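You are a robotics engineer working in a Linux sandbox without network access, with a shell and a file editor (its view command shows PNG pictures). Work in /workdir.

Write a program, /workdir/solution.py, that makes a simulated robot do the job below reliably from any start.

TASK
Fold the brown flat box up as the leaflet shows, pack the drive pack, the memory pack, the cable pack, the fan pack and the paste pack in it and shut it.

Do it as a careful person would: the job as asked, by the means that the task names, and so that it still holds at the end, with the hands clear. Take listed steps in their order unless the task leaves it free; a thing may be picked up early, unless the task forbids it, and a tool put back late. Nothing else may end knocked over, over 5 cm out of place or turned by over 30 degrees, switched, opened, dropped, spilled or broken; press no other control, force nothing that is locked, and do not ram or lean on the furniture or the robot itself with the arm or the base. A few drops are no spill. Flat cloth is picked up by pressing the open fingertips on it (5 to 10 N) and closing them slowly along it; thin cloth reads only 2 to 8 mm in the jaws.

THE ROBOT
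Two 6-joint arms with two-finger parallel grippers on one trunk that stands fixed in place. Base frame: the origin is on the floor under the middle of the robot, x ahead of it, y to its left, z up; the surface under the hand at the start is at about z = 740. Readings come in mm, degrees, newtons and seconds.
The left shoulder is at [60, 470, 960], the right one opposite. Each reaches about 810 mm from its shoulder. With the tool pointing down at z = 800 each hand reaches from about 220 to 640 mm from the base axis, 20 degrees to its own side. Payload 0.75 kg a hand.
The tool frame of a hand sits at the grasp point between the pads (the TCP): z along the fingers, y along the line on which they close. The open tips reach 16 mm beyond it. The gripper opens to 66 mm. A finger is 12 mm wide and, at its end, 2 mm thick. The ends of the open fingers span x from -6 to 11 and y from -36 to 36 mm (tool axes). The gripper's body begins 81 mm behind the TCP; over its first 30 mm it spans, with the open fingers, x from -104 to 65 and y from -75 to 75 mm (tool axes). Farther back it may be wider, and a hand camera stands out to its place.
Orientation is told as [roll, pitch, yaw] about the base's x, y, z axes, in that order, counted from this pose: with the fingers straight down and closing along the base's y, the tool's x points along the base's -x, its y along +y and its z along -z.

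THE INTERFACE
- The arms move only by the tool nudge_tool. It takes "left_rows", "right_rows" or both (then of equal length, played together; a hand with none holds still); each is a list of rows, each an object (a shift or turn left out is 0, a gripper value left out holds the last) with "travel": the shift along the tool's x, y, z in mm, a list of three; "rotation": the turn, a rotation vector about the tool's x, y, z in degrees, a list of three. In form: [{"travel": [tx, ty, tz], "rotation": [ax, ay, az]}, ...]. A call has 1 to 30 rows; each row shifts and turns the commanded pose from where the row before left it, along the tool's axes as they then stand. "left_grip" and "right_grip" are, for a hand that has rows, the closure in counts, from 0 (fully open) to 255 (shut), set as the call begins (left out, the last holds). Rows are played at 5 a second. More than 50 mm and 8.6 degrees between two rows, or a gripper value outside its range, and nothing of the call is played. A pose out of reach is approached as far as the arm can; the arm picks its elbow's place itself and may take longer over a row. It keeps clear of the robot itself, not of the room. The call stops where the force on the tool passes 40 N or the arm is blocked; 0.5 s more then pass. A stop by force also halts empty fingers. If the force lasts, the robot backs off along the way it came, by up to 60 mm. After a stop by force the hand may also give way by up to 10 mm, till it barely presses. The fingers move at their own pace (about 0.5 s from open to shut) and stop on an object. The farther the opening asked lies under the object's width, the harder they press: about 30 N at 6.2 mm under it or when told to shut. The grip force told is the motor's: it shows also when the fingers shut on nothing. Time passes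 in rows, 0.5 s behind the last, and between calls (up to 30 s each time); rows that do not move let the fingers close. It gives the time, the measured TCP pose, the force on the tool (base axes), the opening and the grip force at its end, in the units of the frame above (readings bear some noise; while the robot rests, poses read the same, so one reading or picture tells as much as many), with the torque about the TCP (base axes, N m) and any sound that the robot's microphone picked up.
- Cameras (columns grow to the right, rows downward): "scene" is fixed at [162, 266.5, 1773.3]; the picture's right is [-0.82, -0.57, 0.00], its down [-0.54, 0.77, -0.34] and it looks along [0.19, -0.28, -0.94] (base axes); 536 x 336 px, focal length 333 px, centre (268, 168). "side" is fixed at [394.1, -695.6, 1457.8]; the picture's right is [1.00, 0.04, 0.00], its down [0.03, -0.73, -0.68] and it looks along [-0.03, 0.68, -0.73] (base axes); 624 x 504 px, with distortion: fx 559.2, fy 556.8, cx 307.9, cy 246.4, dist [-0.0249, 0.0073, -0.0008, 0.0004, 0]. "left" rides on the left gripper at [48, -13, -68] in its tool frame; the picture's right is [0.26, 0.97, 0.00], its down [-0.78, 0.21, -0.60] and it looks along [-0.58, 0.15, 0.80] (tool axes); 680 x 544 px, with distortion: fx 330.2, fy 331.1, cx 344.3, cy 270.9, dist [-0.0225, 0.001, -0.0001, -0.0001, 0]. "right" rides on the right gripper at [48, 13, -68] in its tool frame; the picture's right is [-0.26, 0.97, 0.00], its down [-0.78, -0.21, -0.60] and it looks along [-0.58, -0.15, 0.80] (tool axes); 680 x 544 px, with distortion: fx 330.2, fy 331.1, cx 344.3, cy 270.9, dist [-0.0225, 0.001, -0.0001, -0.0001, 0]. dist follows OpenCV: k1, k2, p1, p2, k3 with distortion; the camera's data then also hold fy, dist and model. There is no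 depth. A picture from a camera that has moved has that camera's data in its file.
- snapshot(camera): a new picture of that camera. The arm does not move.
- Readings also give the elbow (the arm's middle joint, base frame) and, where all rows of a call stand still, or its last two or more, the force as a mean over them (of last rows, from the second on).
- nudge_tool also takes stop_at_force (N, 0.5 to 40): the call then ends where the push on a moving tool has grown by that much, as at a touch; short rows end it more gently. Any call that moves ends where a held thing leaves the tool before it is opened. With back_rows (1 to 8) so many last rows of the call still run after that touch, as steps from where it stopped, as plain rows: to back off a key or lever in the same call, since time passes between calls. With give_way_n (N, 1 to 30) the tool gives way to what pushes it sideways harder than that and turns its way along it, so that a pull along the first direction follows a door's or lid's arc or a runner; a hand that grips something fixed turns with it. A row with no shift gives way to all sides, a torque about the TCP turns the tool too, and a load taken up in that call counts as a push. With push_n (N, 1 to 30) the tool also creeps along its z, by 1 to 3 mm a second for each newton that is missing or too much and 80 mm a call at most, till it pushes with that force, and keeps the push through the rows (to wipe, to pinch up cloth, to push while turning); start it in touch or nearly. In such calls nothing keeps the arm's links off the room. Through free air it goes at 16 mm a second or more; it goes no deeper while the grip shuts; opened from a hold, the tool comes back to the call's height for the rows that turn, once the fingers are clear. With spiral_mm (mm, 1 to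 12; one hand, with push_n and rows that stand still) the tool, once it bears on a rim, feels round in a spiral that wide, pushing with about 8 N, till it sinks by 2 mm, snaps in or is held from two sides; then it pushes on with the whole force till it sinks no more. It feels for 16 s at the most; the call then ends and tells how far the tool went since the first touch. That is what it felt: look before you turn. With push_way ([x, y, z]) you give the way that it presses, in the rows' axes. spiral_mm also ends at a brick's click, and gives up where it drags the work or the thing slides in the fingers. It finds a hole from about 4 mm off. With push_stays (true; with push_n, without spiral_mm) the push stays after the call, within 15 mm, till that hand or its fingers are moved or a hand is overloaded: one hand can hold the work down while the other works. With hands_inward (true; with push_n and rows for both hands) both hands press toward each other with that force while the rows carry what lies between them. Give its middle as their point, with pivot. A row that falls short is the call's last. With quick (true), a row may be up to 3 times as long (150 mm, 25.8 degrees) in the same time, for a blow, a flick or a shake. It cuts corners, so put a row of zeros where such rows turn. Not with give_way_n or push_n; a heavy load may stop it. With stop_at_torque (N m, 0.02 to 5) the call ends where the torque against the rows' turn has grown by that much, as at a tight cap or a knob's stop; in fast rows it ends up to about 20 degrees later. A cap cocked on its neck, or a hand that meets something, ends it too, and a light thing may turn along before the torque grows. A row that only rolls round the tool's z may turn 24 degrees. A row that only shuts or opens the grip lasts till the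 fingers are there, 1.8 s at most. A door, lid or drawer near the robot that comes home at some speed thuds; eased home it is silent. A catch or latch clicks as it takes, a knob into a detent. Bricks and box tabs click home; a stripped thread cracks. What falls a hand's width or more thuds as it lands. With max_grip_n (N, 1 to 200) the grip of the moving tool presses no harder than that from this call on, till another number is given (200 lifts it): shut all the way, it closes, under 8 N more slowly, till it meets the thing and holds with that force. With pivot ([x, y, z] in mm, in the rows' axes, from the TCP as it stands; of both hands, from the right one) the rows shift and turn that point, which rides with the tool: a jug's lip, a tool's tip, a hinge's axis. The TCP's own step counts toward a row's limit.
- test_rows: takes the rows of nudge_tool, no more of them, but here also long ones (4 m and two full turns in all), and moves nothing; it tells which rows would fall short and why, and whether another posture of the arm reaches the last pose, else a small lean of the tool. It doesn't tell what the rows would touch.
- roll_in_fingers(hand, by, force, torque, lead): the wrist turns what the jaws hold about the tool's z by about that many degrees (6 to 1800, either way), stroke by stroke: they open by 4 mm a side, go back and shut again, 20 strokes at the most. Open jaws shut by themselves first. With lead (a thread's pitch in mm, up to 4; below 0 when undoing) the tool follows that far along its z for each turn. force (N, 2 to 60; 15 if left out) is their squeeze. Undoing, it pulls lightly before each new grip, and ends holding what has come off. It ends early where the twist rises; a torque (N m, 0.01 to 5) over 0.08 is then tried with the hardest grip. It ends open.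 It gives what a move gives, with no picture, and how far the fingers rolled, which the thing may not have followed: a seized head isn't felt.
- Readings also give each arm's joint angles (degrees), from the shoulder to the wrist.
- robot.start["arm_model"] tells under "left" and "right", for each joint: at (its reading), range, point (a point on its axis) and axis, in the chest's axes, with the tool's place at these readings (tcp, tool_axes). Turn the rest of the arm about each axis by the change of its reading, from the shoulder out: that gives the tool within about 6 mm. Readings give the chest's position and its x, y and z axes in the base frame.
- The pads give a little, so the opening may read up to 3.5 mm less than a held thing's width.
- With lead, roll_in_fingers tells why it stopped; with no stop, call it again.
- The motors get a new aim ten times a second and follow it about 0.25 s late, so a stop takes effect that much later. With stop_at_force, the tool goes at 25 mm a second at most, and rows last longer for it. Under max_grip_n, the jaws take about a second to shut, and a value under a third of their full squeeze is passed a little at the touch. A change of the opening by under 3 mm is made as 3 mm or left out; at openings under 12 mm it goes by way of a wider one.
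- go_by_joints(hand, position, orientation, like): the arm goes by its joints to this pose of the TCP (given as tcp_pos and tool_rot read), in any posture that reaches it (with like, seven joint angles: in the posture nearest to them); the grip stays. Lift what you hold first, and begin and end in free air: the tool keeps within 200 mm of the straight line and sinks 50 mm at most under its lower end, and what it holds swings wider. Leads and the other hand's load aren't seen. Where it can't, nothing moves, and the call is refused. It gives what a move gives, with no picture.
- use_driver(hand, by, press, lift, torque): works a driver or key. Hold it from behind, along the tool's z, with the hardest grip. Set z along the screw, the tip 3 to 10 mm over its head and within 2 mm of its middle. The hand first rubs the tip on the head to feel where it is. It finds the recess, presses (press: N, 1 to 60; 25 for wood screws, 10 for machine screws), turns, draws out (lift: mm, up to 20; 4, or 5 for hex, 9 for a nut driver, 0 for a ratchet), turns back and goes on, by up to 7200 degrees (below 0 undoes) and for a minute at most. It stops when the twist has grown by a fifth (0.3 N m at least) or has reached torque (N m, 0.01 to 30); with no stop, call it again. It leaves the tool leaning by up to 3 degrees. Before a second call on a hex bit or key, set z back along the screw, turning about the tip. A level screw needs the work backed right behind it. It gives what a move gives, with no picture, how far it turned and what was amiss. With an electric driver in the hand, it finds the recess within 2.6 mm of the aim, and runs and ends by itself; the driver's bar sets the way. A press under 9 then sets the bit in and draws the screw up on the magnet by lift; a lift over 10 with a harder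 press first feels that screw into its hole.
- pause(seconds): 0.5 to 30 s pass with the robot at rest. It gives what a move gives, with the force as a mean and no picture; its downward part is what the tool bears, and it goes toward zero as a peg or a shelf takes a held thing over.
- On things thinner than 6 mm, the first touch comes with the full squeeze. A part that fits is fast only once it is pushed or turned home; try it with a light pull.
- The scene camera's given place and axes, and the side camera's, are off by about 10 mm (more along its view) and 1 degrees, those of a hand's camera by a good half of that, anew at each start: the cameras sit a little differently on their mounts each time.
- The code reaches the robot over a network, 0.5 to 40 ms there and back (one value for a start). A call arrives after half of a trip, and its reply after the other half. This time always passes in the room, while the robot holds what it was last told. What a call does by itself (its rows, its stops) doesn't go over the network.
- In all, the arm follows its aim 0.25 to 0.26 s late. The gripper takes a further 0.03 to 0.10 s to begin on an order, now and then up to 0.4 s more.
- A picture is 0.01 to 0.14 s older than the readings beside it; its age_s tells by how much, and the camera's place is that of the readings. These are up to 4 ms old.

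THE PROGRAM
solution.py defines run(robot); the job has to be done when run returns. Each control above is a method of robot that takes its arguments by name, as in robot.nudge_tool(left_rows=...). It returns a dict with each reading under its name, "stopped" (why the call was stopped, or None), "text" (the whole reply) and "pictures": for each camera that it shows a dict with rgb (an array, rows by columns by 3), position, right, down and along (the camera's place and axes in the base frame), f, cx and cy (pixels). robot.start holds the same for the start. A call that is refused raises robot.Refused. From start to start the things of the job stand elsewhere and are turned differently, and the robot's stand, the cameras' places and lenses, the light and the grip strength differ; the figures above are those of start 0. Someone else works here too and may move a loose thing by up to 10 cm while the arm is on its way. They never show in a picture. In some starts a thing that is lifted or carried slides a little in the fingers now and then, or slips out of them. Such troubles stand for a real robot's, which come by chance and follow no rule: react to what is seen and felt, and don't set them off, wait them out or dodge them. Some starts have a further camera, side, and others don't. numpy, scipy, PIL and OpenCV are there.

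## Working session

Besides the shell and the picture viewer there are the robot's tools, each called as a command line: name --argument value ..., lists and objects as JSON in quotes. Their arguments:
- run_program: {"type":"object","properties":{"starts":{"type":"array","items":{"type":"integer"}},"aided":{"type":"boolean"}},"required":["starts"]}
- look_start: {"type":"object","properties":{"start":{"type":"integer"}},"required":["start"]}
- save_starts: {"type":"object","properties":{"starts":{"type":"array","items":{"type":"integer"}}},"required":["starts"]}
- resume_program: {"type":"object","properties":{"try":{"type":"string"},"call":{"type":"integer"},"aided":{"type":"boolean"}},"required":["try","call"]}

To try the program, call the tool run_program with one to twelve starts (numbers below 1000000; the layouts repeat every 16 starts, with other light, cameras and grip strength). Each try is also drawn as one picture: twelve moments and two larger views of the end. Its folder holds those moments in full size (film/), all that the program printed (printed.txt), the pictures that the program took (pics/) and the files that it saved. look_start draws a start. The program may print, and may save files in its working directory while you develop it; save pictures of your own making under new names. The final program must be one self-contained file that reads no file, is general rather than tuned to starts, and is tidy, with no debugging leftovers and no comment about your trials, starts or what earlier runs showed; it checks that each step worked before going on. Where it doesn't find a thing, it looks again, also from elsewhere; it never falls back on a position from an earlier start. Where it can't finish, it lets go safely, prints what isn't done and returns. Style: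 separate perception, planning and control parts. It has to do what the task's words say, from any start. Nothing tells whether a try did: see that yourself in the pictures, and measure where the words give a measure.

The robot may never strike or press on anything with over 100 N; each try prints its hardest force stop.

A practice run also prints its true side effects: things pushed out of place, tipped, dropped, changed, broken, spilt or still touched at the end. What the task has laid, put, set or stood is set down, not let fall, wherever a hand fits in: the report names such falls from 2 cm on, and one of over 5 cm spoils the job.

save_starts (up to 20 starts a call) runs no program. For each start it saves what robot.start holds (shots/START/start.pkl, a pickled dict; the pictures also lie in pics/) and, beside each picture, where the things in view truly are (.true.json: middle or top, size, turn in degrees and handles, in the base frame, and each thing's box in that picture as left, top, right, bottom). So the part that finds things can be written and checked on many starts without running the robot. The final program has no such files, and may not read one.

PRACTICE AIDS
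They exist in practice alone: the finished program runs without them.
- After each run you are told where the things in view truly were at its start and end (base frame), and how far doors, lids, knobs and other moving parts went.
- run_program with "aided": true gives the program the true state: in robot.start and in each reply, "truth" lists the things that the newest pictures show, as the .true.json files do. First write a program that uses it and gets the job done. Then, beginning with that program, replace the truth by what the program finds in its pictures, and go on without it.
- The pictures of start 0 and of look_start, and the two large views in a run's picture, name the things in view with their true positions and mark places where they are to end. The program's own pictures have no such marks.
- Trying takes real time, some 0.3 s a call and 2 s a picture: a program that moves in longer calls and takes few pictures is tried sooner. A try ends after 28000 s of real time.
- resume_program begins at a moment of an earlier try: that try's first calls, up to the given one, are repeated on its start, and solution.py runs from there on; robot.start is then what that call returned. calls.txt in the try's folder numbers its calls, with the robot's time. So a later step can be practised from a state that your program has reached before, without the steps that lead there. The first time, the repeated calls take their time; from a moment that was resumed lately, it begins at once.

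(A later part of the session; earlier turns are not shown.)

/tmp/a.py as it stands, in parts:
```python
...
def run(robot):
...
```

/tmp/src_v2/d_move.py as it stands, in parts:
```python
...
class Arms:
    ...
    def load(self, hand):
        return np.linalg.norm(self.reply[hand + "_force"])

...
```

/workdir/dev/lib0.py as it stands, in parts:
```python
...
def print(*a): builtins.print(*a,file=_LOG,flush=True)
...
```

```bash
cd /workdir; cmp solution.py /tmp/final_v2.py && echo same; ls runs/079_start215 runs/079_start215/film; ls runs/079_start215/pics | grep png | tail -24 | tr '\n' ' '; echo; cat dev/mont.py; for s in 212 213 214 215 216 217 218 219 220 221 222 223; do echo "== $s: $(grep -c go_by_joints runs/079_start$s/calls.txt) swings: $(grep go_by_joints runs/079_start$s/calls.txt | tail -n +3 | cut -c1-40 | tr '\n' '|')"; done; head -5 runs/079_start219/calls.txt | cut -c1-200; grep -n -i "stop\|force" runs/079_start219/calls.txt runs/079_start221/calls.txt | cut -c1-200 | head
```

```text
same
runs/079_start215:
calls.txt
film
film.png
pics
printed.txt
solution.py

runs/079_start215/film:
00_0s.png
01_108s.png
02_213s.png
03_356s.png
04_431s.png
05_532s.png
06_596s.png
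07_660s.png
08_713s.png
09_825s.png
10_895s.png
11_940s.png
560_scene.png 561_right.png 570_right.png 572_left.png 581_scene.png 582_left.png 591_left.png 593_scene.png 594_left.png 595_right.png 597_scene.png 598_left.png 599_right.png 604_scene.png 605_left.png 638_scene.png 639_left.png 640_right.png 642_scene.png 643_left.png 644_right.png 651_scene.png 652_left.png 653_right.png 
#!/usr/bin/env python3
"""mont.py out cols scale files... (file may have :r for rot180, :x0,y0,x1,y1 crop)"""
import sys,cv2,numpy as np,os
out,cols,sc=sys.argv[1],int(sys.argv[2]),float(sys.argv[3])
ims=[]
for f in sys.argv[4:]:
    p=f.split(':'); im=cv2.imread(p[0])
    for o in p[1:]:
        if o=='r': im=cv2.rotate(im,cv2.ROTATE_180)
        elif o=='g': im=(255*(im/255.)**0.55).astype(np.uint8)
        else:
            a=list(map(int,o.split(','))); im=im[a[1]:a[3],a[0]:a[2]]
    im=cv2.resize(im,None,fx=sc,fy=sc,interpolation=cv2.INTER_CUBIC if sc>1 else cv2.INTER_AREA)
    cv2.putText(im,os.path.basename(p[0])[:-4],(3,14),0,0.5,(0,255,255),1)
    ims.append(im)
H=max(i.shape[0] for i in ims);W=max(i.shape[1] for i in ims)
R=(len(ims)+cols-1)//cols
M=np.zeros((R*H,cols*W,3),np.uint8)
for k,i in enumerate(ims): M[k//cols*H:k//cols*H+i.shape[0],k%cols*W:k%cols*W+i.shape[1]]=i
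cv2.imwrite(out,M)
== 212: 2 swings: 
== 213: 4 swings: 507 763.4 s go_by_joints|508 764.1 s go_by_joints|
== 214: 4 swings: 53 95.3 s go_by_joints|54 96.1 s go_by_joints|
== 215: 4 swings: 619 937.0 s go_by_joints|620 937.8 s go_by_joints|
== 216: 2 swings: 
== 217: 6 swings: 346 514.5 s go_by_joints|347 515.3 s go_by_joints|414 604.4 s go_by_joints|415 605.2 s go_by_joints|
== 218: 4 swings: 586 902.7 s go_by_joints|587 903.5 s go_by_joints|
== 219: 6 swings: 34 77.7 s go_by_joints|35 78.4 s go_by_joints|297 492.4 s go_by_joints|298 493.1 s go_by_joints|
== 220: 2 swings: 
== 221: 4 swings: 317 485.9 s go_by_joints|318 486.7 s go_by_joints|
== 222: 2 swings: 
== 223: 4 swings: 100 169.2 s go_by_joints|101 170.0 s go_by_joints|
1 2.1 s go_by_joints
2 3.8 s go_by_joints
3 3.8 s snapshot
4 7.3 s nudge_tool
5 7.3 s snapshot
```

```bash
cd /workdir && tail -22 runs/079_start215/calls.txt | tr '\n' '|'; echo; tail -22 runs/079_start218/calls.txt | tr '\n' '|'; echo; tail -8 runs/079_start212/calls.txt | tr '\n' '|'; echo; sed -n 120,150p src/e_job.py; P=runs/079_start215/pics; python3 dev/mont.py /tmp/m215.png 3 0.62 $P/597_scene.png $P/598_left.png $P/599_right.png $P/638_scene.png $P/639_left.png $P/640_right.png $P/642_scene.png $P/643_left.png $P/644_right.png $P/651_scene.png $P/652_left.png $P/653_right.png
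```

```text
603 890.5 s nudge_tool|604 891.5 s nudge_tool|605 892.6 s nudge_tool|606 893.5 s nudge_tool|607 895.1 s nudge_tool|608 901.7 s nudge_tool|609 901.8 s snapshot|610 901.8 s snapshot|611 901.9 s snapshot|612 905.6 s nudge_tool|613 905.7 s snapshot|614 905.7 s snapshot|615 905.8 s snapshot|616 933.2 s nudge_tool|617 934.8 s nudge_tool|618 936.3 s nudge_tool|619 937.0 s go_by_joints|620 937.8 s go_by_joints|621 940.0 s nudge_tool|622 940.0 s snapshot|623 940.1 s snapshot|624 940.1 s snapshot|
570 850.8 s nudge_tool|571 851.7 s nudge_tool|572 852.6 s nudge_tool|573 853.7 s nudge_tool|574 858.0 s nudge_tool|575 859.2 s nudge_tool|576 860.3 s nudge_tool|577 861.2 s nudge_tool|578 862.7 s nudge_tool|579 869.5 s nudge_tool|580 869.5 s snapshot|581 869.6 s snapshot|582 869.6 s snapshot|583 899.0 s nudge_tool|584 900.5 s nudge_tool|585 902.0 s nudge_tool|586 902.7 s go_by_joints|587 903.5 s go_by_joints|588 905.2 s nudge_tool|589 905.2 s snapshot|590 905.2 s snapshot|591 905.3 s snapshot|
604 900.5 s nudge_tool|605 901.7 s nudge_tool|606 902.6 s nudge_tool|607 904.1 s nudge_tool|608 909.3 s nudge_tool|609 909.3 s snapshot|610 909.3 s snapshot|611 909.4 s snapshot|
    def survey(self, doubtful):
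        """Look the box over with all cameras, from elsewhere if need be; the creases named may stand at any angle."""
        scene, arms = self.scene, self.arms
        at_lid = any(name in family("back") for name in doubtful)
        trials = []
        for height, creases in ((0, doubtful), (70, doubtful), (130, loose_creases(self.locked))):
            target = apply(scene.frame, (0, 150 if at_lid else 0, height))
            arms.travel({hand: viewing_pose(Space(scene), hand, target) for hand in HANDS},
                        openings=dict.fromkeys(self.empty_hands, WIDEST))
            pictures, trial = [arms.picture(camera) for camera in ("scene", *HANDS)], scene.supposing()
            fits = make_out(trial, pictures, creases)
            SURVEY(self, pictures, creases, trial, fits)  # DEV
            if fits:
                scene.adopt(trial)
                return
            if trial.misfit(pictures) < 2 * LOST:
                trials.append((evidence(trial, pictures), trial))
        if not trials or max(trials, key=by_score)[0] < 400:
            raise Failed("the box can't be made out")
        scene.adopt(max(trials, key=by_score)[1])
```

View /tmp/m215.png

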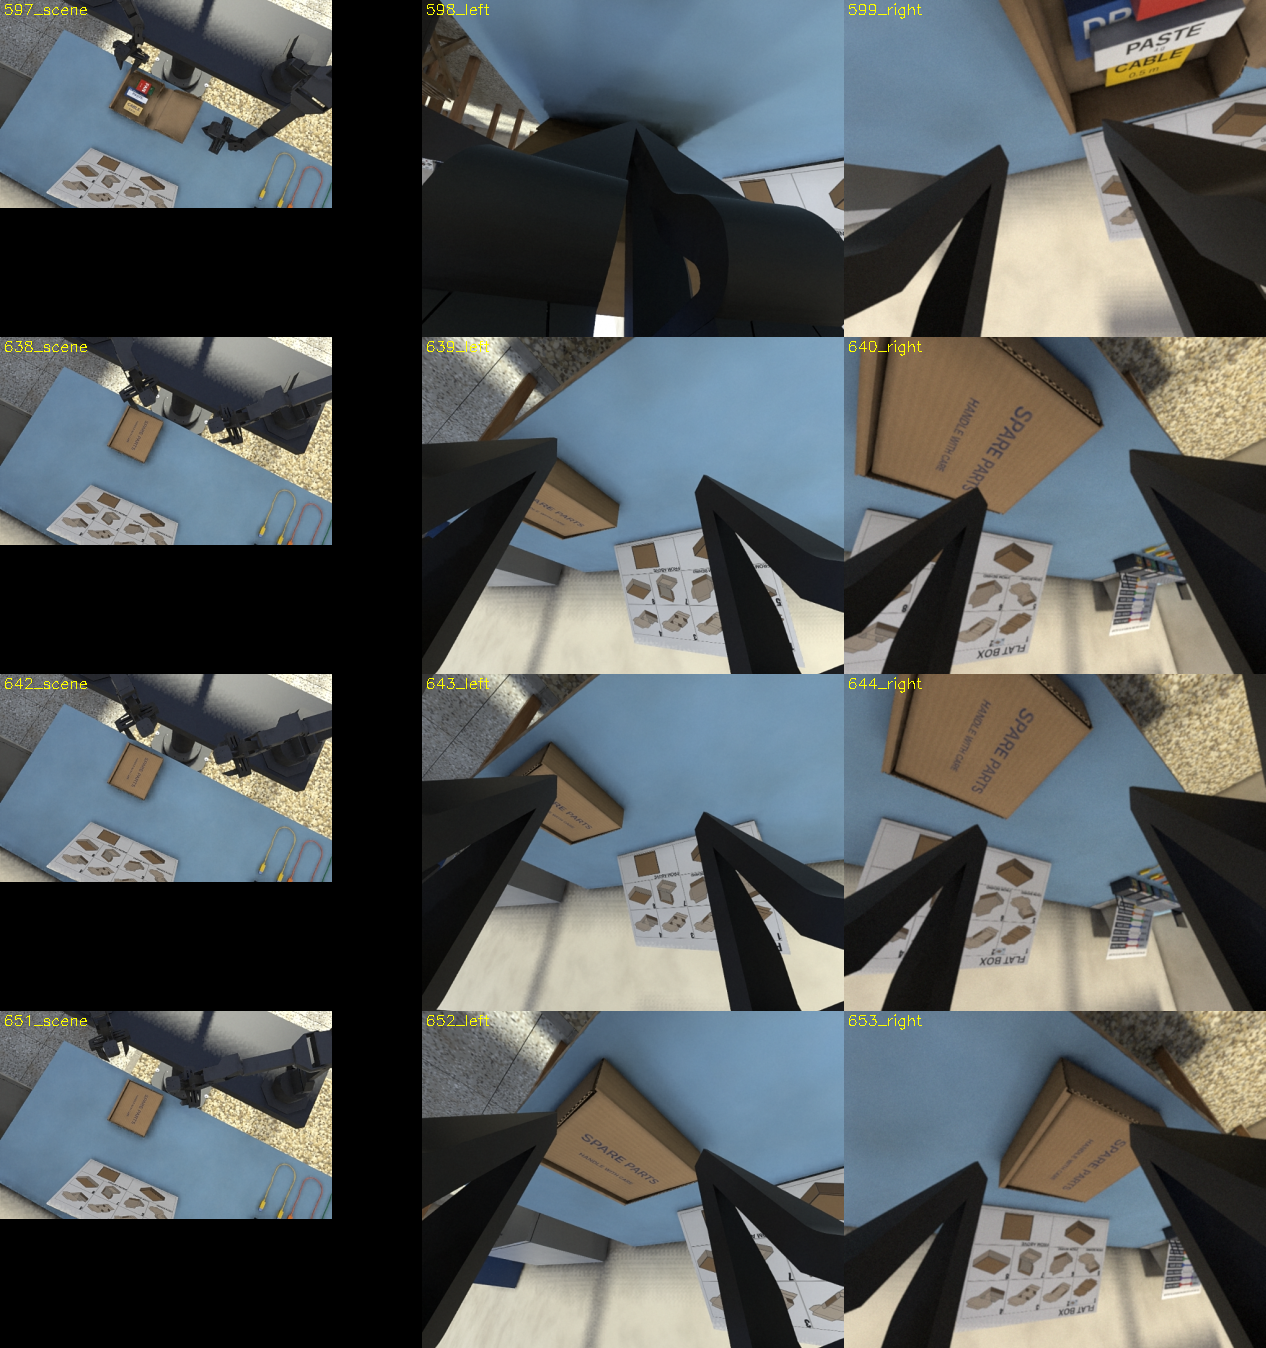

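```bash
cd /workdir && cat > /tmp/m12.py <<'E'
import cv2,glob,numpy as np
tiles=[]
for s in range(212,224):
    fs=sorted(glob.glob(f'runs/079_start{s}/pics/*_scene.png'))
    n=[int(f.split('/')[-1].split('_')[0]) for f in fs]
    k=max(i for i in range(len(n)-1) if n[i+1]-n[i]>20)
    pair=[]
    for f in (fs[k-1],fs[-1]):
        im=cv2.imread(f)[85:225,150:300]
        im=cv2.resize(im,None,fx=2.1,fy=2.1,interpolation=cv2.INTER_CUBIC)
        cv2.putText(im,str(s),(3,16),0,0.6,(0,255,255),2); pair.append(im)
    tiles.append(np.hstack(pair))
cv2.imwrite('/tmp/m12.png',np.vstack([np.hstack(tiles[i:i+3]) for i in range(0,12,3)]))
E
python3 /tmp/m12.py; for s in 219 221; do echo == $s; ls runs/079_start$s/film | tr '\n' ' '; done; sed -n 26,36p runs/079_start219/calls.txt | tr '\n' '|'; echo; sed -n 286,299p runs/079_start219/calls.txt | tr '\n' '|'; echo; sed -n 306,319p runs/079_start221/calls.txt | tr '\n' '|'
```

```text
== 219
00_0s.png 01_144s.png 02_250s.png 03_400s.png 04_473s.png 05_561s.png 06_627s.png 07_695s.png 08_765s.png 09_846s.png 10_897s.png 11_954s.png == 221
00_0s.png 01_119s.png 02_210s.png 03_359s.png 04_444s.png 05_519s.png 06_594s.png 07_661s.png 08_715s.png 09_815s.png 10_862s.png 11_920s.png 26 65.6 s nudge_tool|27 65.7 s snapshot|28 67.5 s nudge_tool|29 68.4 s nudge_tool|30 71.7 s nudge_tool|31 72.9 s nudge_tool|32 75.5 s nudge_tool|33 77.0 s nudge_tool|34 77.7 s go_by_joints|35 78.4 s go_by_joints|36 80.6 s nudge_tool|
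286 479.0 s nudge_tool|287 480.3 s nudge_tool|288 481.2 s nudge_tool|289 481.9 s nudge_tool|290 483.7 s nudge_tool|291 484.6 s nudge_tool|292 485.3 s nudge_tool|293 486.4 s nudge_tool|294 487.6 s nudge_tool|295 489.9 s nudge_tool|296 491.6 s nudge_tool|297 492.4 s go_by_joints|298 493.1 s go_by_joints|299 499.6 s nudge_tool|
306 473.5 s nudge_tool|307 474.6 s nudge_tool|308 475.3 s nudge_tool|309 476.2 s nudge_tool|310 477.5 s nudge_tool|311 478.4 s nudge_tool|312 479.1 s nudge_tool|313 480.7 s nudge_tool|314 481.4 s nudge_tool|315 483.5 s nudge_tool|316 485.2 s nudge_tool|317 485.9 s go_by_joints|318 486.7 s go_by_joints|319 492.5 s nudge_tool|
```

View /tmp/m12.png

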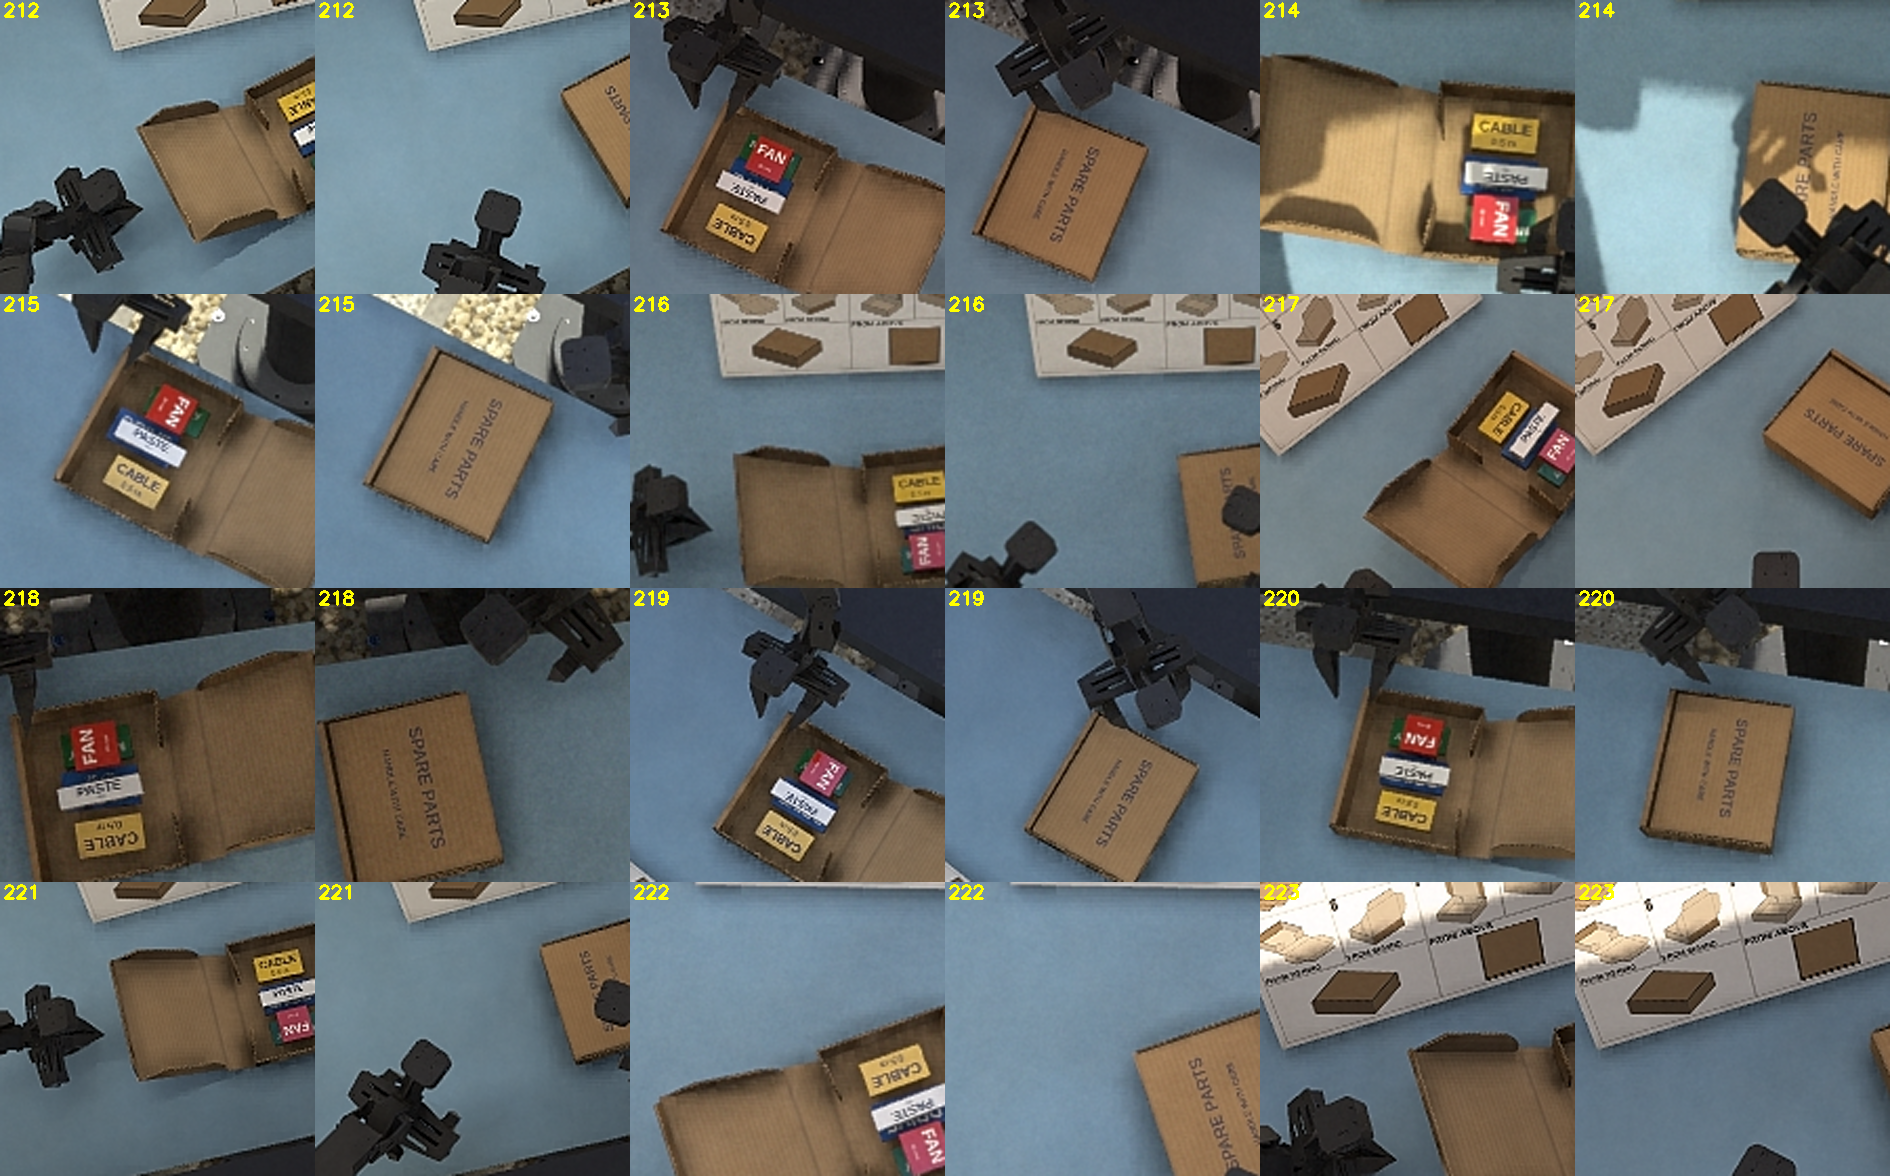

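```bash
cd /workdir && ls runs/079_start212/pics | head -8 | tr '\n' ' '; cat > /tmp/m12.py <<'E'
import cv2,glob,json,numpy as np
tiles=[]
for s in (212,214,216,217,221,222,223,219,213):
    fs=sorted(glob.glob(f'runs/079_start{s}/pics/*_scene.png'))
    c=json.load(open(sorted(glob.glob(f'runs/079_start{s}/pics/*_scene*.json'))[0]))
    d=np.array([422,-55,770.])-c['position']
    u=c['cx']+c['f']*d@c['right']/(d@c['along']); v=c['cy']+c['f']*d@c['down']/(d@c['along'])
    n=[int(f.split('/')[-1].split('_')[0]) for f in fs]
    k=max(i for i in range(len(n)-1) if n[i+1]-n[i]>20)
    pair=[]
    for f in (fs[k-1],fs[-1]):
        im=cv2.getRectSubPix(cv2.imread(f),(150,140),(float(u),float(v)))
        im=cv2.resize(im,None,fx=2.0,fy=2.0,interpolation=cv2.INTER_CUBIC)
        cv2.putText(im,str(s),(3,16),0,0.6,(0,255,255),2); pair.append(im)
    tiles.append(np.hstack(pair))
cv2.imwrite('/tmp/m12b.png',np.vstack([np.hstack(tiles[i:i+3]) for i in range(0,9,3)]))
E
python3 /tmp/m12.py
```

```text
000_left.json 000_left.png 000_right.json 000_right.png 000_scene.json 000_scene.png 000_side.json 000_side.png 
```

View /tmp/m12b.png

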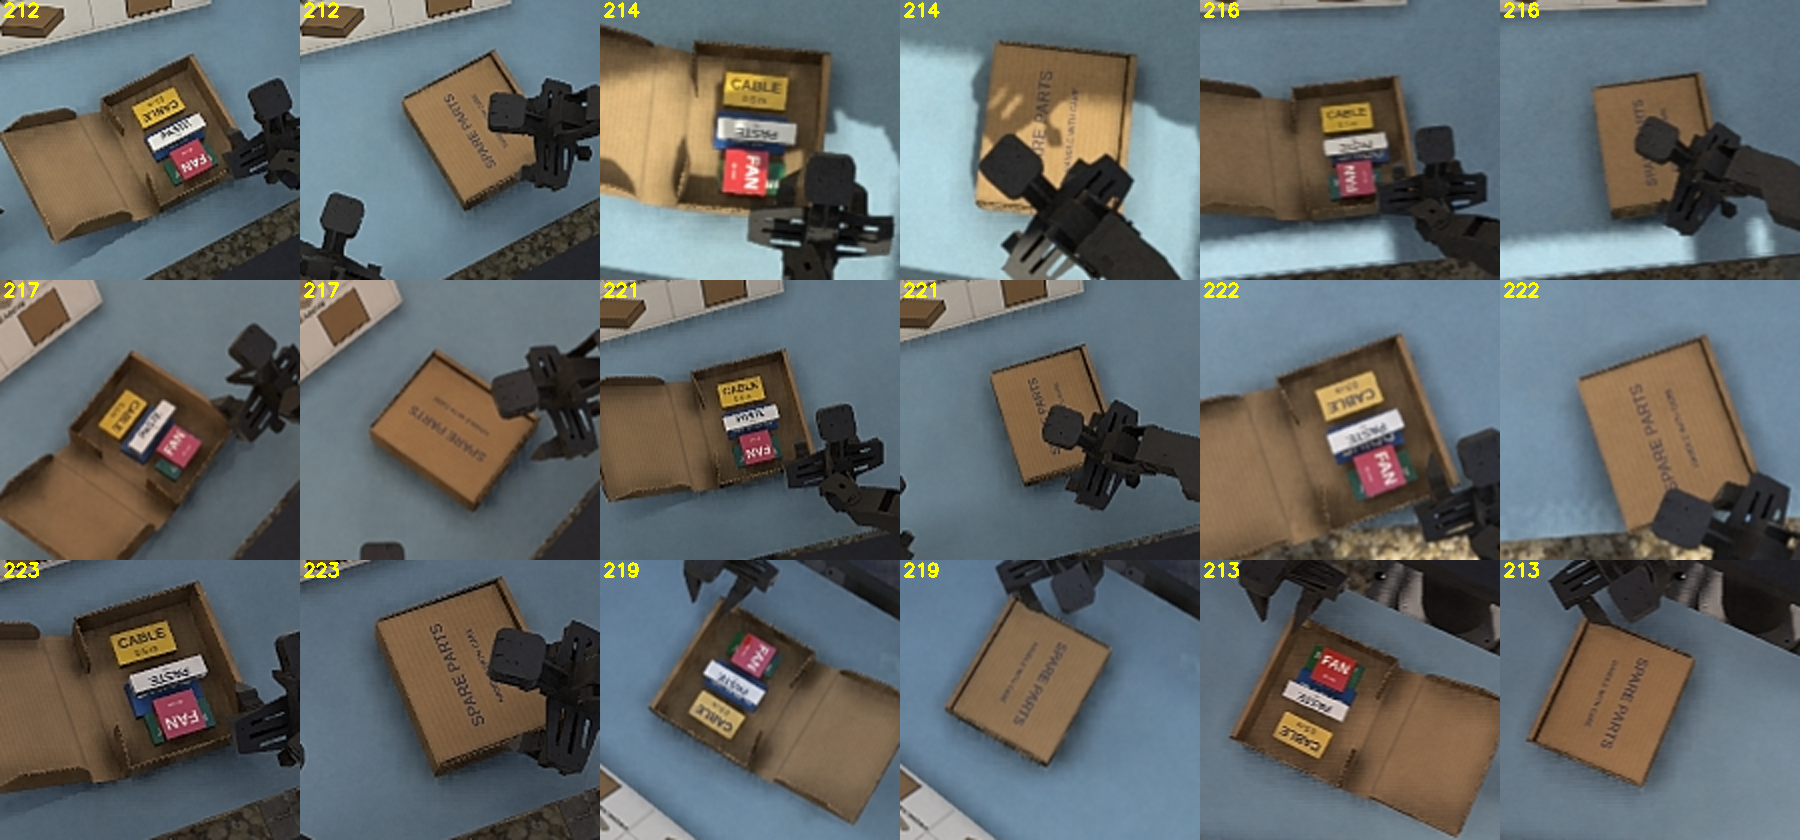

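```bash
cd /workdir && python3 - <<'E'
import glob,subprocess
out=[]
for s,call in ((219,34),(219,297),(221,317)):
    calls=[l.split() for l in open(f'runs/079_start{s}/calls.txt')]
    k=sum(1 for c in calls if c[-1]=='snapshot' and int(c[0])<call)
    fs=[f for f in sorted(glob.glob(f'runs/079_start{s}/pics/*.png')) if '/000_' not in f]
    print(s,len(fs),sum(c[-1]=='snapshot' for c in calls),[f.split('/')[-1] for f in fs[k-3:k+3]])
    out+=[[f for f in fs[:k] if 'scene' in f][-1],fs[k],fs[k+2]]
subprocess.run(['python3','dev/mont.py','/tmp/mfs.png','3','0.6']+out)
E
```

```text
219 184 184 ['028_right.png', '029_scene.png', '032_left.png', '044_scene.png', '045_left.png', '046_right.png']
219 184 184 ['281_right.png', '286_scene.png', '287_right.png', '323_scene.png', '324_left.png', '325_right.png']
221 179 179 ['311_right.png', '314_scene.png', '315_right.png', '347_scene.png', '348_left.png', '349_right.png']
```

run_program --starts '[224,225,226,227]'

```text
start 224: the program ran to its end; ended at 976 s after 635 calls; force stops 0; side effects: none; picture: runs/080_start224/film.png
truly, at the start (base frame, mm): brown flat box middle [399.0, -46.0, 741.0], turned 10.0 degrees; drive pack middle [545.0, 363.0, 748.0], turned 126.0 degrees; brown flat box inside top [399.0, -44.0, 743.0], turned 10.0 degrees; memory pack middle [636.0, 197.0, 748.0], turned 166.0 degrees; cable pack middle [371.0, -332.0, 749.0], turned -174.0 degrees; fan pack middle [598.0, -342.0, 749.0], turned 22.0 degrees; paste pack middle [362.0, 427.0, 749.0], turned -118.0 degrees; brown flat box left side middle [273.0, -67.0, 741.0], turned to 0.0 degrees (shut 90.0, open 0.0); brown flat box lid middle [362.0, 172.0, 741.0], turned to 0.0 degrees (shut 90.0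, open 0.0); brown flat box left front ear middle [292.0, -178.0, 741.0], turned to -0.0 degrees (shut 90.0, open 0.0); brown flat box left lid wing middle [245.0, 156.0, 741.0], turned to 0.0 degrees (shut 90.0, open 0.0); brown flat box lid flap middle [344.0, 274.0, 741.0], turned to 0.0 degrees (shut 90.0, open 0.0); brown flat box left back ear middle [254.0, 44.0, 741.0], turned to 0.0 degrees (shut 90.0, open 0.0); brown flat box back wall middle [380.0, 66.0, 741.0], turned to -0.0 degrees (shut 90.0, open 0.0); brown flat box front wall middle [418.0, -158.0, 741.0], turned to -0.0 degrees (shut 90.0, open 0.0); brown flat box right lid wing middle [477.0, 195.0, 741.0], turned to 0.0 degrees (shut 90.0, open 0.0)
truly, at the end (base frame, mm): brown flat box middle [420.0, -53.0, 741.0], turned 6.0 degrees; drive pack middle [418.0, -48.0, 751.0], turned 4.0 degrees; brown flat box inside top [420.0, -51.0, 743.0], turned 6.0 degrees; memory pack middle [365.0, -62.0, 751.0], turned -174.0 degrees; cable pack middle [475.0, -42.0, 752.0], turned -175.0 degrees; fan pack middle [373.0, -58.0, 769.0], turned 8.0 degrees; paste pack middle [423.0, -53.0, 769.0], turned 7.0 degrees; brown flat box left lid wing middle [325.0, -59.0, 771.0], turned to 95.1 degrees (shut 90.0, open 0.0); brown flat box left side middle [319.0, -64.0, 768.0], turned to 89.9 degrees (shut 90.0, open 0.0); brown flat box lid middle [420.0, -46.0, 791.0], turned to 93.7 degrees (shut 90.0, open 0.0); brown flat box left back ear middle [340.0, 19.0, 768.0], turned to 96.9 degrees (shut 90.0, open 0.0); brown flat box left front ear middle [358.0, -143.0, 768.0], turned to 89.6 degrees (shut 90.0, open 0.0); brown flat box wall top middle [430.0, -136.0, 795.0], turned to 87.9 degrees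 (shut 90.0, open 0.0); brown flat box inner wall middle [429.0, -132.0, 769.0], turned to 91.3 degrees (shut 90.0, open 0.0); brown flat box lid flap middle [429.0, -128.0, 766.0], turned to 86.2 degrees (shut 90.0, open 0.0); brown flat box back wall middle [411.0, 34.0, 768.0], turned to 88.6 degrees (shut 90.0, open 0.0)
truly, parts that move: brown flat box left side turns from 90 (shut) to 0 (open) degrees: 0 at the start, -0.2 to 155.7 on the way, 89.9 at the end; brown flat box lid turns from 90 (shut) to 0 (open) degrees: 0 at the start, -2.9 to 93.7 on the way, 93.7 at the end; brown flat box left front ear turns from 90 (shut) to 0 (open) degrees: -0 at the start, -61.4 to 147.1 on the way, 89.6 at the end; brown flat box left lid wing turns from 90 (shut) to 0 (open) degrees: 0 at the start, 0 to 162.4 on the way, 95.1 at the end; brown flat box lid flap turns from 90 (shut) to 0 (open) degrees: 0 at the start, 0 to 105.1 on the way, 86.2 at the end; brown flat box left back ear turns from 90 (shut) to 0 (open) degrees: 0 at the start, -61.4 to 166.4 on the way, 96.9 at the end; brown flat box back wall turns from 90 (shut) to 0 (open) degrees: -0 at the start, -0 to 90.7 on the way, 88.6 at the end; brown flat box front wall turns from 90 (shut) to 0 (open) degrees: -0 at the start, -0 to 90.5 on the way, 89.5 at the end
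The box is folded, packed and shut.

start 225: the program ran to its end; ended at 959 s after 651 calls; force stops 0; side effects: none; picture: runs/080_start225/film.png
truly, at the start (base frame, mm): brown flat box middle [411.0, -69.0, 741.0], turned -12.0 degrees; drive pack middle [428.0, 339.0, 748.0], turned -74.0 degrees; brown flat box inside top [412.0, -67.0, 743.0], turned -12.0 degrees; memory pack middle [293.0, 329.0, 748.0], turned -3.0 degrees; cable pack middle [481.0, -332.0, 749.0], turned -141.0 degrees; fan pack middle [430.0, -488.0, 749.0], turned 110.0 degrees; paste pack middle [575.0, 380.0, 749.0], turned -101.0 degrees; brown flat box wall top middle [381.0, -209.0, 741.0], turned to -0.0 degrees (shut 90.0, open 0.0); brown flat box front wall middle [388.0, -180.0, 741.0], turned to -0.0 degrees (shut 90.0, open 0.0); brown flat box inner wall middle [375.0, -238.0, 741.0], turned to -0.0 degrees (shut 90.0, open 0.0); brown flat box right front ear middle [513.0, -206.0, 741.0], turned to -0.0 degrees (shut 90.0, open 0.0); brown flat box left front ear middle [263.0, -153.0, 741.0], turned to -0.0 degrees (shut 90.0, open 0.0); brown flat box left lid wing middle [343.0, 175.0, 741.0], turned to 0.0 degrees (shut 90.0, open 0.0); brown flat box left back ear middle [309.0, 68.0, 741.0], turned to 0.0 degrees (shut 90.0, open 0.0); brown flat box right side middle [537.0, -96.0, 741.0], turned to 0.0 degrees (shut 90.0, open 0.0); brown flat box lid middle [457.0, 147.0, 741.0], turned to 0.0 degrees (shut 90.0, open 0.0)
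truly, at the end (base frame, mm): brown flat box middle [427.0, -83.0, 741.0], turned 2.0 degrees; drive pack middle [424.0, -93.0, 751.0], turned 5.0 degrees; brown flat box inside top [427.0, -82.0, 743.0], turned 2.0 degrees; memory pack middle [372.0, -87.0, 751.0], turned 2.0 degrees; cable pack middle [482.0, -78.0, 752.0], turned 1.0 degrees; fan pack middle [375.0, -85.0, 768.0], turned 0.0 degrees; paste pack middle [430.0, -85.0, 769.0], turned -178.0 degrees; brown flat box left lid wing middle [330.0, -82.0, 770.0], turned to 90.9 degrees (shut 90.0, open 0.0); brown flat box left side middle [325.0, -87.0, 768.0], turned to 89.7 degrees (shut 90.0, open 0.0); brown flat box lid middle [427.0, -76.0, 791.0], turned to 94.5 degrees (shut 90.0, open 0.0); brown flat box left back ear middle [352.0, -3.0, 768.0], turned to 90.2 degrees (shut 90.0, open 0.0); brown flat box left front ear middle [357.0, -169.0, 768.0], turned to 89.6 degrees (shut 90.0, open 0.0); brown flat box wall top middle [429.0, -167.0, 795.0], turned to 87.0 degrees (shut 90.0, open 0.0); brown flat box back wall middle [424.0, 4.0, 768.0], turned to 87.8 degrees (shut 90.0, open 0.0); brown flat box inner wall middle [429.0, -163.0, 769.0], turned to 92.2 degrees (shut 90.0, open 0.0); brown flat box lid flap middle [429.0, -159.0, 766.0], turned to 85.3 degrees (shut 90.0, open 0.0)
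truly, parts that move: brown flat box wall top turns from 90 (shut) to 0 (open) degrees: -0 at the start, -0 to 97.2 on the way, 87 at the end; brown flat box front wall turns from 90 (shut) to 0 (open) degrees: -0 at the start, -0 to 90.5 on the way, 89.5 at the end; brown flat box inner wall turns from 90 (shut) to 0 (open) degrees: -0 at the start, -0 to 110.2 on the way, 92.2 at the end; brown flat box right front ear turns from 90 (shut) to 0 (open) degrees: -0 at the start, -64.6 to 154.2 on the way, 89.6 at the end; brown flat box left front ear turns from 90 (shut) to 0 (open) degrees: -0 at the start, -47.5 to 152.8 on the way, 89.6 at the end; brown flat box left lid wing turns from 90 (shut) to 0 (open) degrees: 0 at the start, 0 to 155.8 on the way, 90.9 at the end; brown flat box left back ear turns from 90 (shut) to 0 (open) degrees: 0 at the start, -47.4 to 164.6 on the way, 90.2 at the end; brown flat box right side turns from 90 (shut) to 0 (open) degrees: 0 at the start, 0 to 158.1 on the way, 89.7 at the end
The box is folded, packed and shut.

start 226: the program ran to its end; ended at 911 s after 618 calls; force stops 0; side effects: none; picture: runs/080_start226/film.png
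truly, at the start (base frame, mm): brown flat box middle [412.0, -15.0, 741.0], turned -6.0 degrees; drive pack middle [643.0, 300.0, 748.0], turned -166.0 degrees; brown flat box inside top [413.0, -13.0, 743.0], turned -6.0 degrees; memory pack middle [615.0, 477.0, 748.0], turned -153.0 degrees; cable pack middle [361.0, -408.0, 749.0], turned 10.0 degrees; fan pack middle [404.0, -291.0, 749.0], turned -44.0 degrees; paste pack middle [498.0, 493.0, 749.0], turned -42.0 degrees; brown flat box front wall middle [400.0, -127.0, 741.0], turned to -0.0 degrees (shut 90.0, open 0.0); brown flat box wall top middle [397.0, -157.0, 741.0], turned to -0.0 degrees (shut 90.0, open 0.0); brown flat box inner wall middle [394.0, -186.0, 741.0], turned to -0.0 degrees (shut 90.0, open 0.0); brown flat box left front ear middle [273.0, -113.0, 741.0], turned to -0.0 degrees (shut 90.0, open 0.0); brown flat box right front ear middle [528.0, -140.0, 741.0], turned to -0.0 degrees (shut 90.0, open 0.0); brown flat box left side middle [285.0, -1.0, 741.0], turned to 0.0 degrees (shut 90.0, open 0.0); brown flat box right side middle [540.0, -28.0, 741.0], turned to 0.0 degrees (shut 90.0, open 0.0); brown flat box left back ear middle [297.0, 111.0, 741.0], turned to 0.0 degrees (shut 90.0, open 0.0); brown flat box left lid wing middle [319.0, 221.0, 741.0], turned to 0.0 degrees (shut 90.0, open 0.0)
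truly, at the end (base frame, mm): brown flat box middle [428.0, -82.0, 741.0], turned 2.0 degrees; drive pack middle [425.0, -82.0, 751.0], turned -178.0 degrees; brown flat box inside top [428.0, -80.0, 743.0], turned 2.0 degrees; memory pack middle [372.0, -78.0, 751.0], turned -179.0 degrees; cable pack middle [483.0, -83.0, 752.0], turned 0.0 degrees; fan pack middle [378.0, -82.0, 768.0], turned 3.0 degrees; paste pack middle [429.0, -84.0, 769.0], turned -177.0 degrees; brown flat box left lid wing middle [333.0, -81.0, 770.0], turned to 94.2 degrees (shut 90.0, open 0.0); brown flat box left side middle [327.0, -86.0, 768.0], turned to 89.7 degrees (shut 90.0, open 0.0); brown flat box lid middle [428.0, -75.0, 791.0], turned to 94.4 degrees (shut 90.0, open 0.0); brown flat box left back ear middle [353.0, -2.0, 768.0], turned to 91.0 degrees (shut 90.0, open 0.0); brown flat box left front ear middle [359.0, -168.0, 768.0], turned to 89.6 degrees (shut 90.0, open 0.0); brown flat box wall top middle [431.0, -165.0, 795.0], turned to 85.9 degrees (shut 90.0, open 0.0); brown flat box back wall middle [425.0, 6.0, 768.0], turned to 87.9 degrees (shut 90.0, open 0.0); brown flat box inner wall middle [431.0, -162.0, 769.0], turned to 93.4 degrees (shut 90.0, open 0.0); brown flat box lid flap middle [431.0, -157.0, 766.0], turned to 85.3 degrees (shut 90.0, open 0.0)
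truly, parts that move: brown flat box front wall turns from 90 (shut) to 0 (open) degrees: -0 at the start, -0 to 90.6 on the way, 89.5 at the end; brown flat box wall top turns from 90 (shut) to 0 (open) degrees: -0 at the start, -0 to 97.6 on the way, 85.9 at the end; brown flat box inner wall turns from 90 (shut) to 0 (open) degrees: -0 at the start, -0 to 112.4 on the way, 93.4 at the end; brown flat box left front ear turns from 90 (shut) to 0 (open) degrees: -0 at the start, -49.9 to 148.8 on the way, 89.6 at the end; brown flat box right front ear turns from 90 (shut) to 0 (open) degrees: -0 at the start, -74.2 to 152 on the way, 89.6 at the end; brown flat box left side turns from 90 (shut) to 0 (open) degrees: 0 at the start, 0 to 152.3 on the way, 89.7 at the end; brown flat box right side turns from 90 (shut) to 0 (open) degrees: 0 at the start, 0 to 159.7 on the way, 89.7 at the end; brown flat box left back ear turns from 90 (shut) to 0 (open) degrees: 0 at the start, -49.9 to 166.5 on the way, 91 at the end
The box is folded, packed and shut.

start 227: the program ran to its end; ended at 929 s after 638 calls; force stops 0; side effects: none; picture: runs/080_start227/film.png
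truly, at the start (base frame, mm): brown flat box middle [399.0, 32.0, 741.0], turned 180.0 degrees; drive pack middle [537.0, 287.0, 748.0], turned -121.0 degrees; brown flat box inside top [399.0, 31.0, 743.0], turned 180.0 degrees; memory pack middle [330.0, 287.0, 748.0], turned -91.0 degrees; cable pack middle [495.0, -413.0, 749.0], turned 92.0 degrees; fan pack middle [388.0, -441.0, 749.0], turned -61.0 degrees; paste pack middle [354.0, 369.0, 749.0], turned -84.0 degrees; brown flat box right back ear middle [271.0, -80.0, 741.0], turned to 0.0 degrees (shut 90.0, open 0.0); brown flat box right lid wing middle [281.0, -192.0, 741.0], turned to 0.0 degrees (shut 90.0, open 0.0); brown flat box back wall middle [399.0, -81.0, 741.0], turned to -0.0 degrees (shut 90.0, open 0.0); brown flat box lid middle [399.0, -189.0, 741.0], turned to 0.0 degrees (shut 90.0, open 0.0); brown flat box right front ear middle [271.0, 145.0, 741.0], turned to -0.0 degrees (shut 90.0, open 0.0); brown flat box front wall middle [399.0, 146.0, 741.0], turned to -0.0 degrees (shut 90.0, open 0.0); brown flat box wall top middle [399.0, 176.0, 741.0], turned to -0.0 degrees (shut 90.0, open 0.0); brown flat box inner wall middle [399.0, 205.0, 741.0], turned to -0.0 degrees (shut 90.0, open 0.0); brown flat box right side middle [271.0, 32.0, 741.0], turned to 0.0 degrees (shut 90.0, open 0.0)
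truly, at the end (base frame, mm): brown flat box middle [406.0, -5.0, 741.0], turned 175.0 degrees; drive pack middle [404.0, -1.0, 751.0], turned -8.0 degrees; brown flat box inside top [406.0, -6.0, 743.0], turned 175.0 degrees; memory pack middle [350.0, 3.0, 751.0], turned -5.0 degrees; cable pack middle [460.0, -10.0, 752.0], turned -6.0 degrees; fan pack middle [351.0, -1.0, 768.0], turned 174.0 degrees; paste pack middle [407.0, -7.0, 769.0], turned -6.0 degrees; brown flat box right lid wing middle [311.0, 1.0, 771.0], turned to 95.0 degrees (shut 90.0, open 0.0); brown flat box right side middle [305.0, 5.0, 768.0], turned to 89.8 degrees (shut 90.0, open 0.0); brown flat box lid middle [406.0, -11.0, 791.0], turned to 93.5 degrees (shut 90.0, open 0.0); brown flat box right front ear middle [342.0, 85.0, 768.0], turned to 89.6 degrees (shut 90.0, open 0.0); brown flat box right back ear middle [327.0, -78.0, 768.0], turned to 94.5 degrees (shut 90.0, open 0.0); brown flat box wall top middle [414.0, 79.0, 795.0], turned to 84.8 degrees (shut 90.0, open 0.0); brown flat box inner wall middle [414.0, 75.0, 769.0], turned to 94.4 degrees (shut 90.0, open 0.0); brown flat box lid flap middle [413.0, 71.0, 766.0], turned to 86.4 degrees (shut 90.0, open 0.0); brown flat box front wall middle [415.0, 82.0, 768.0], turned to 89.5 degrees (shut 90.0, open 0.0)
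truly, parts that move: brown flat box right back ear turns from 90 (shut) to 0 (open) degrees: 0 at the start, -55.5 to 164.8 on the way, 94.5 at the end; brown flat box right lid wing turns from 90 (shut) to 0 (open) degrees: 0 at the start, 0 to 162.6 on the way, 95 at the end; brown flat box back wall turns from 90 (shut) to 0 (open) degrees: -0 at the start, -0 to 90.7 on the way, 88.7 at the end; brown flat box lid turns from 90 (shut) to 0 (open) degrees: 0 at the start, -2.1 to 93.5 on the way, 93.5 at the end; brown flat box right front ear turns from 90 (shut) to 0 (open) degrees: -0 at the start, -55.5 to 151.1 on the way, 89.6 at the end; brown flat box front wall turns from 90 (shut) to 0 (open) degrees: -0 at the start, -0 to 90.5 on the way, 89.5 at the end; brown flat box wall top turns from 90 (shut) to 0 (open) degrees: -0 at the start, -0 to 97.4 on the way, 84.8 at the end; brown flat box inner wall turns from 90 (shut) to 0 (open) degrees: -0 at the start, -0 to 110.7 on the way, 94.4 at the end
The box is folded, packed and shut.
```

```bash
cd /workdir && sed -e 's/for s in (212,214,216,217,221,222,223,219,213)/for s in (224,225,226,227)/' -e 's/079_start/080_start/g' -e "s#^cv2.imwrite.*#cv2.imwrite('/tmp/m4.png',np.vstack([np.hstack(tiles[i:i+2]) for i in (0,2)]))#" /tmp/m12.py > /tmp/m4.py && python3 /tmp/m4.py; for s in 224 225 226 227; do echo "== $s: $(grep go_by_joints runs/080_start$s/calls.txt | tail -n +3 | cut -c1-40 | tr '\n' '|')"; done; cat dev/peek.py | cut -c1-200; cmp solution.py /tmp/final_v2.py && echo same
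```

```text
== 224: 
== 225: 
== 226: 
== 227: 
def run(robot):
    print(robot.start['text'][:1500])
    for c in ('side','left','right','scene'):
        try: robot.snapshot(camera=c)
        except Exception as e: continue
same
```

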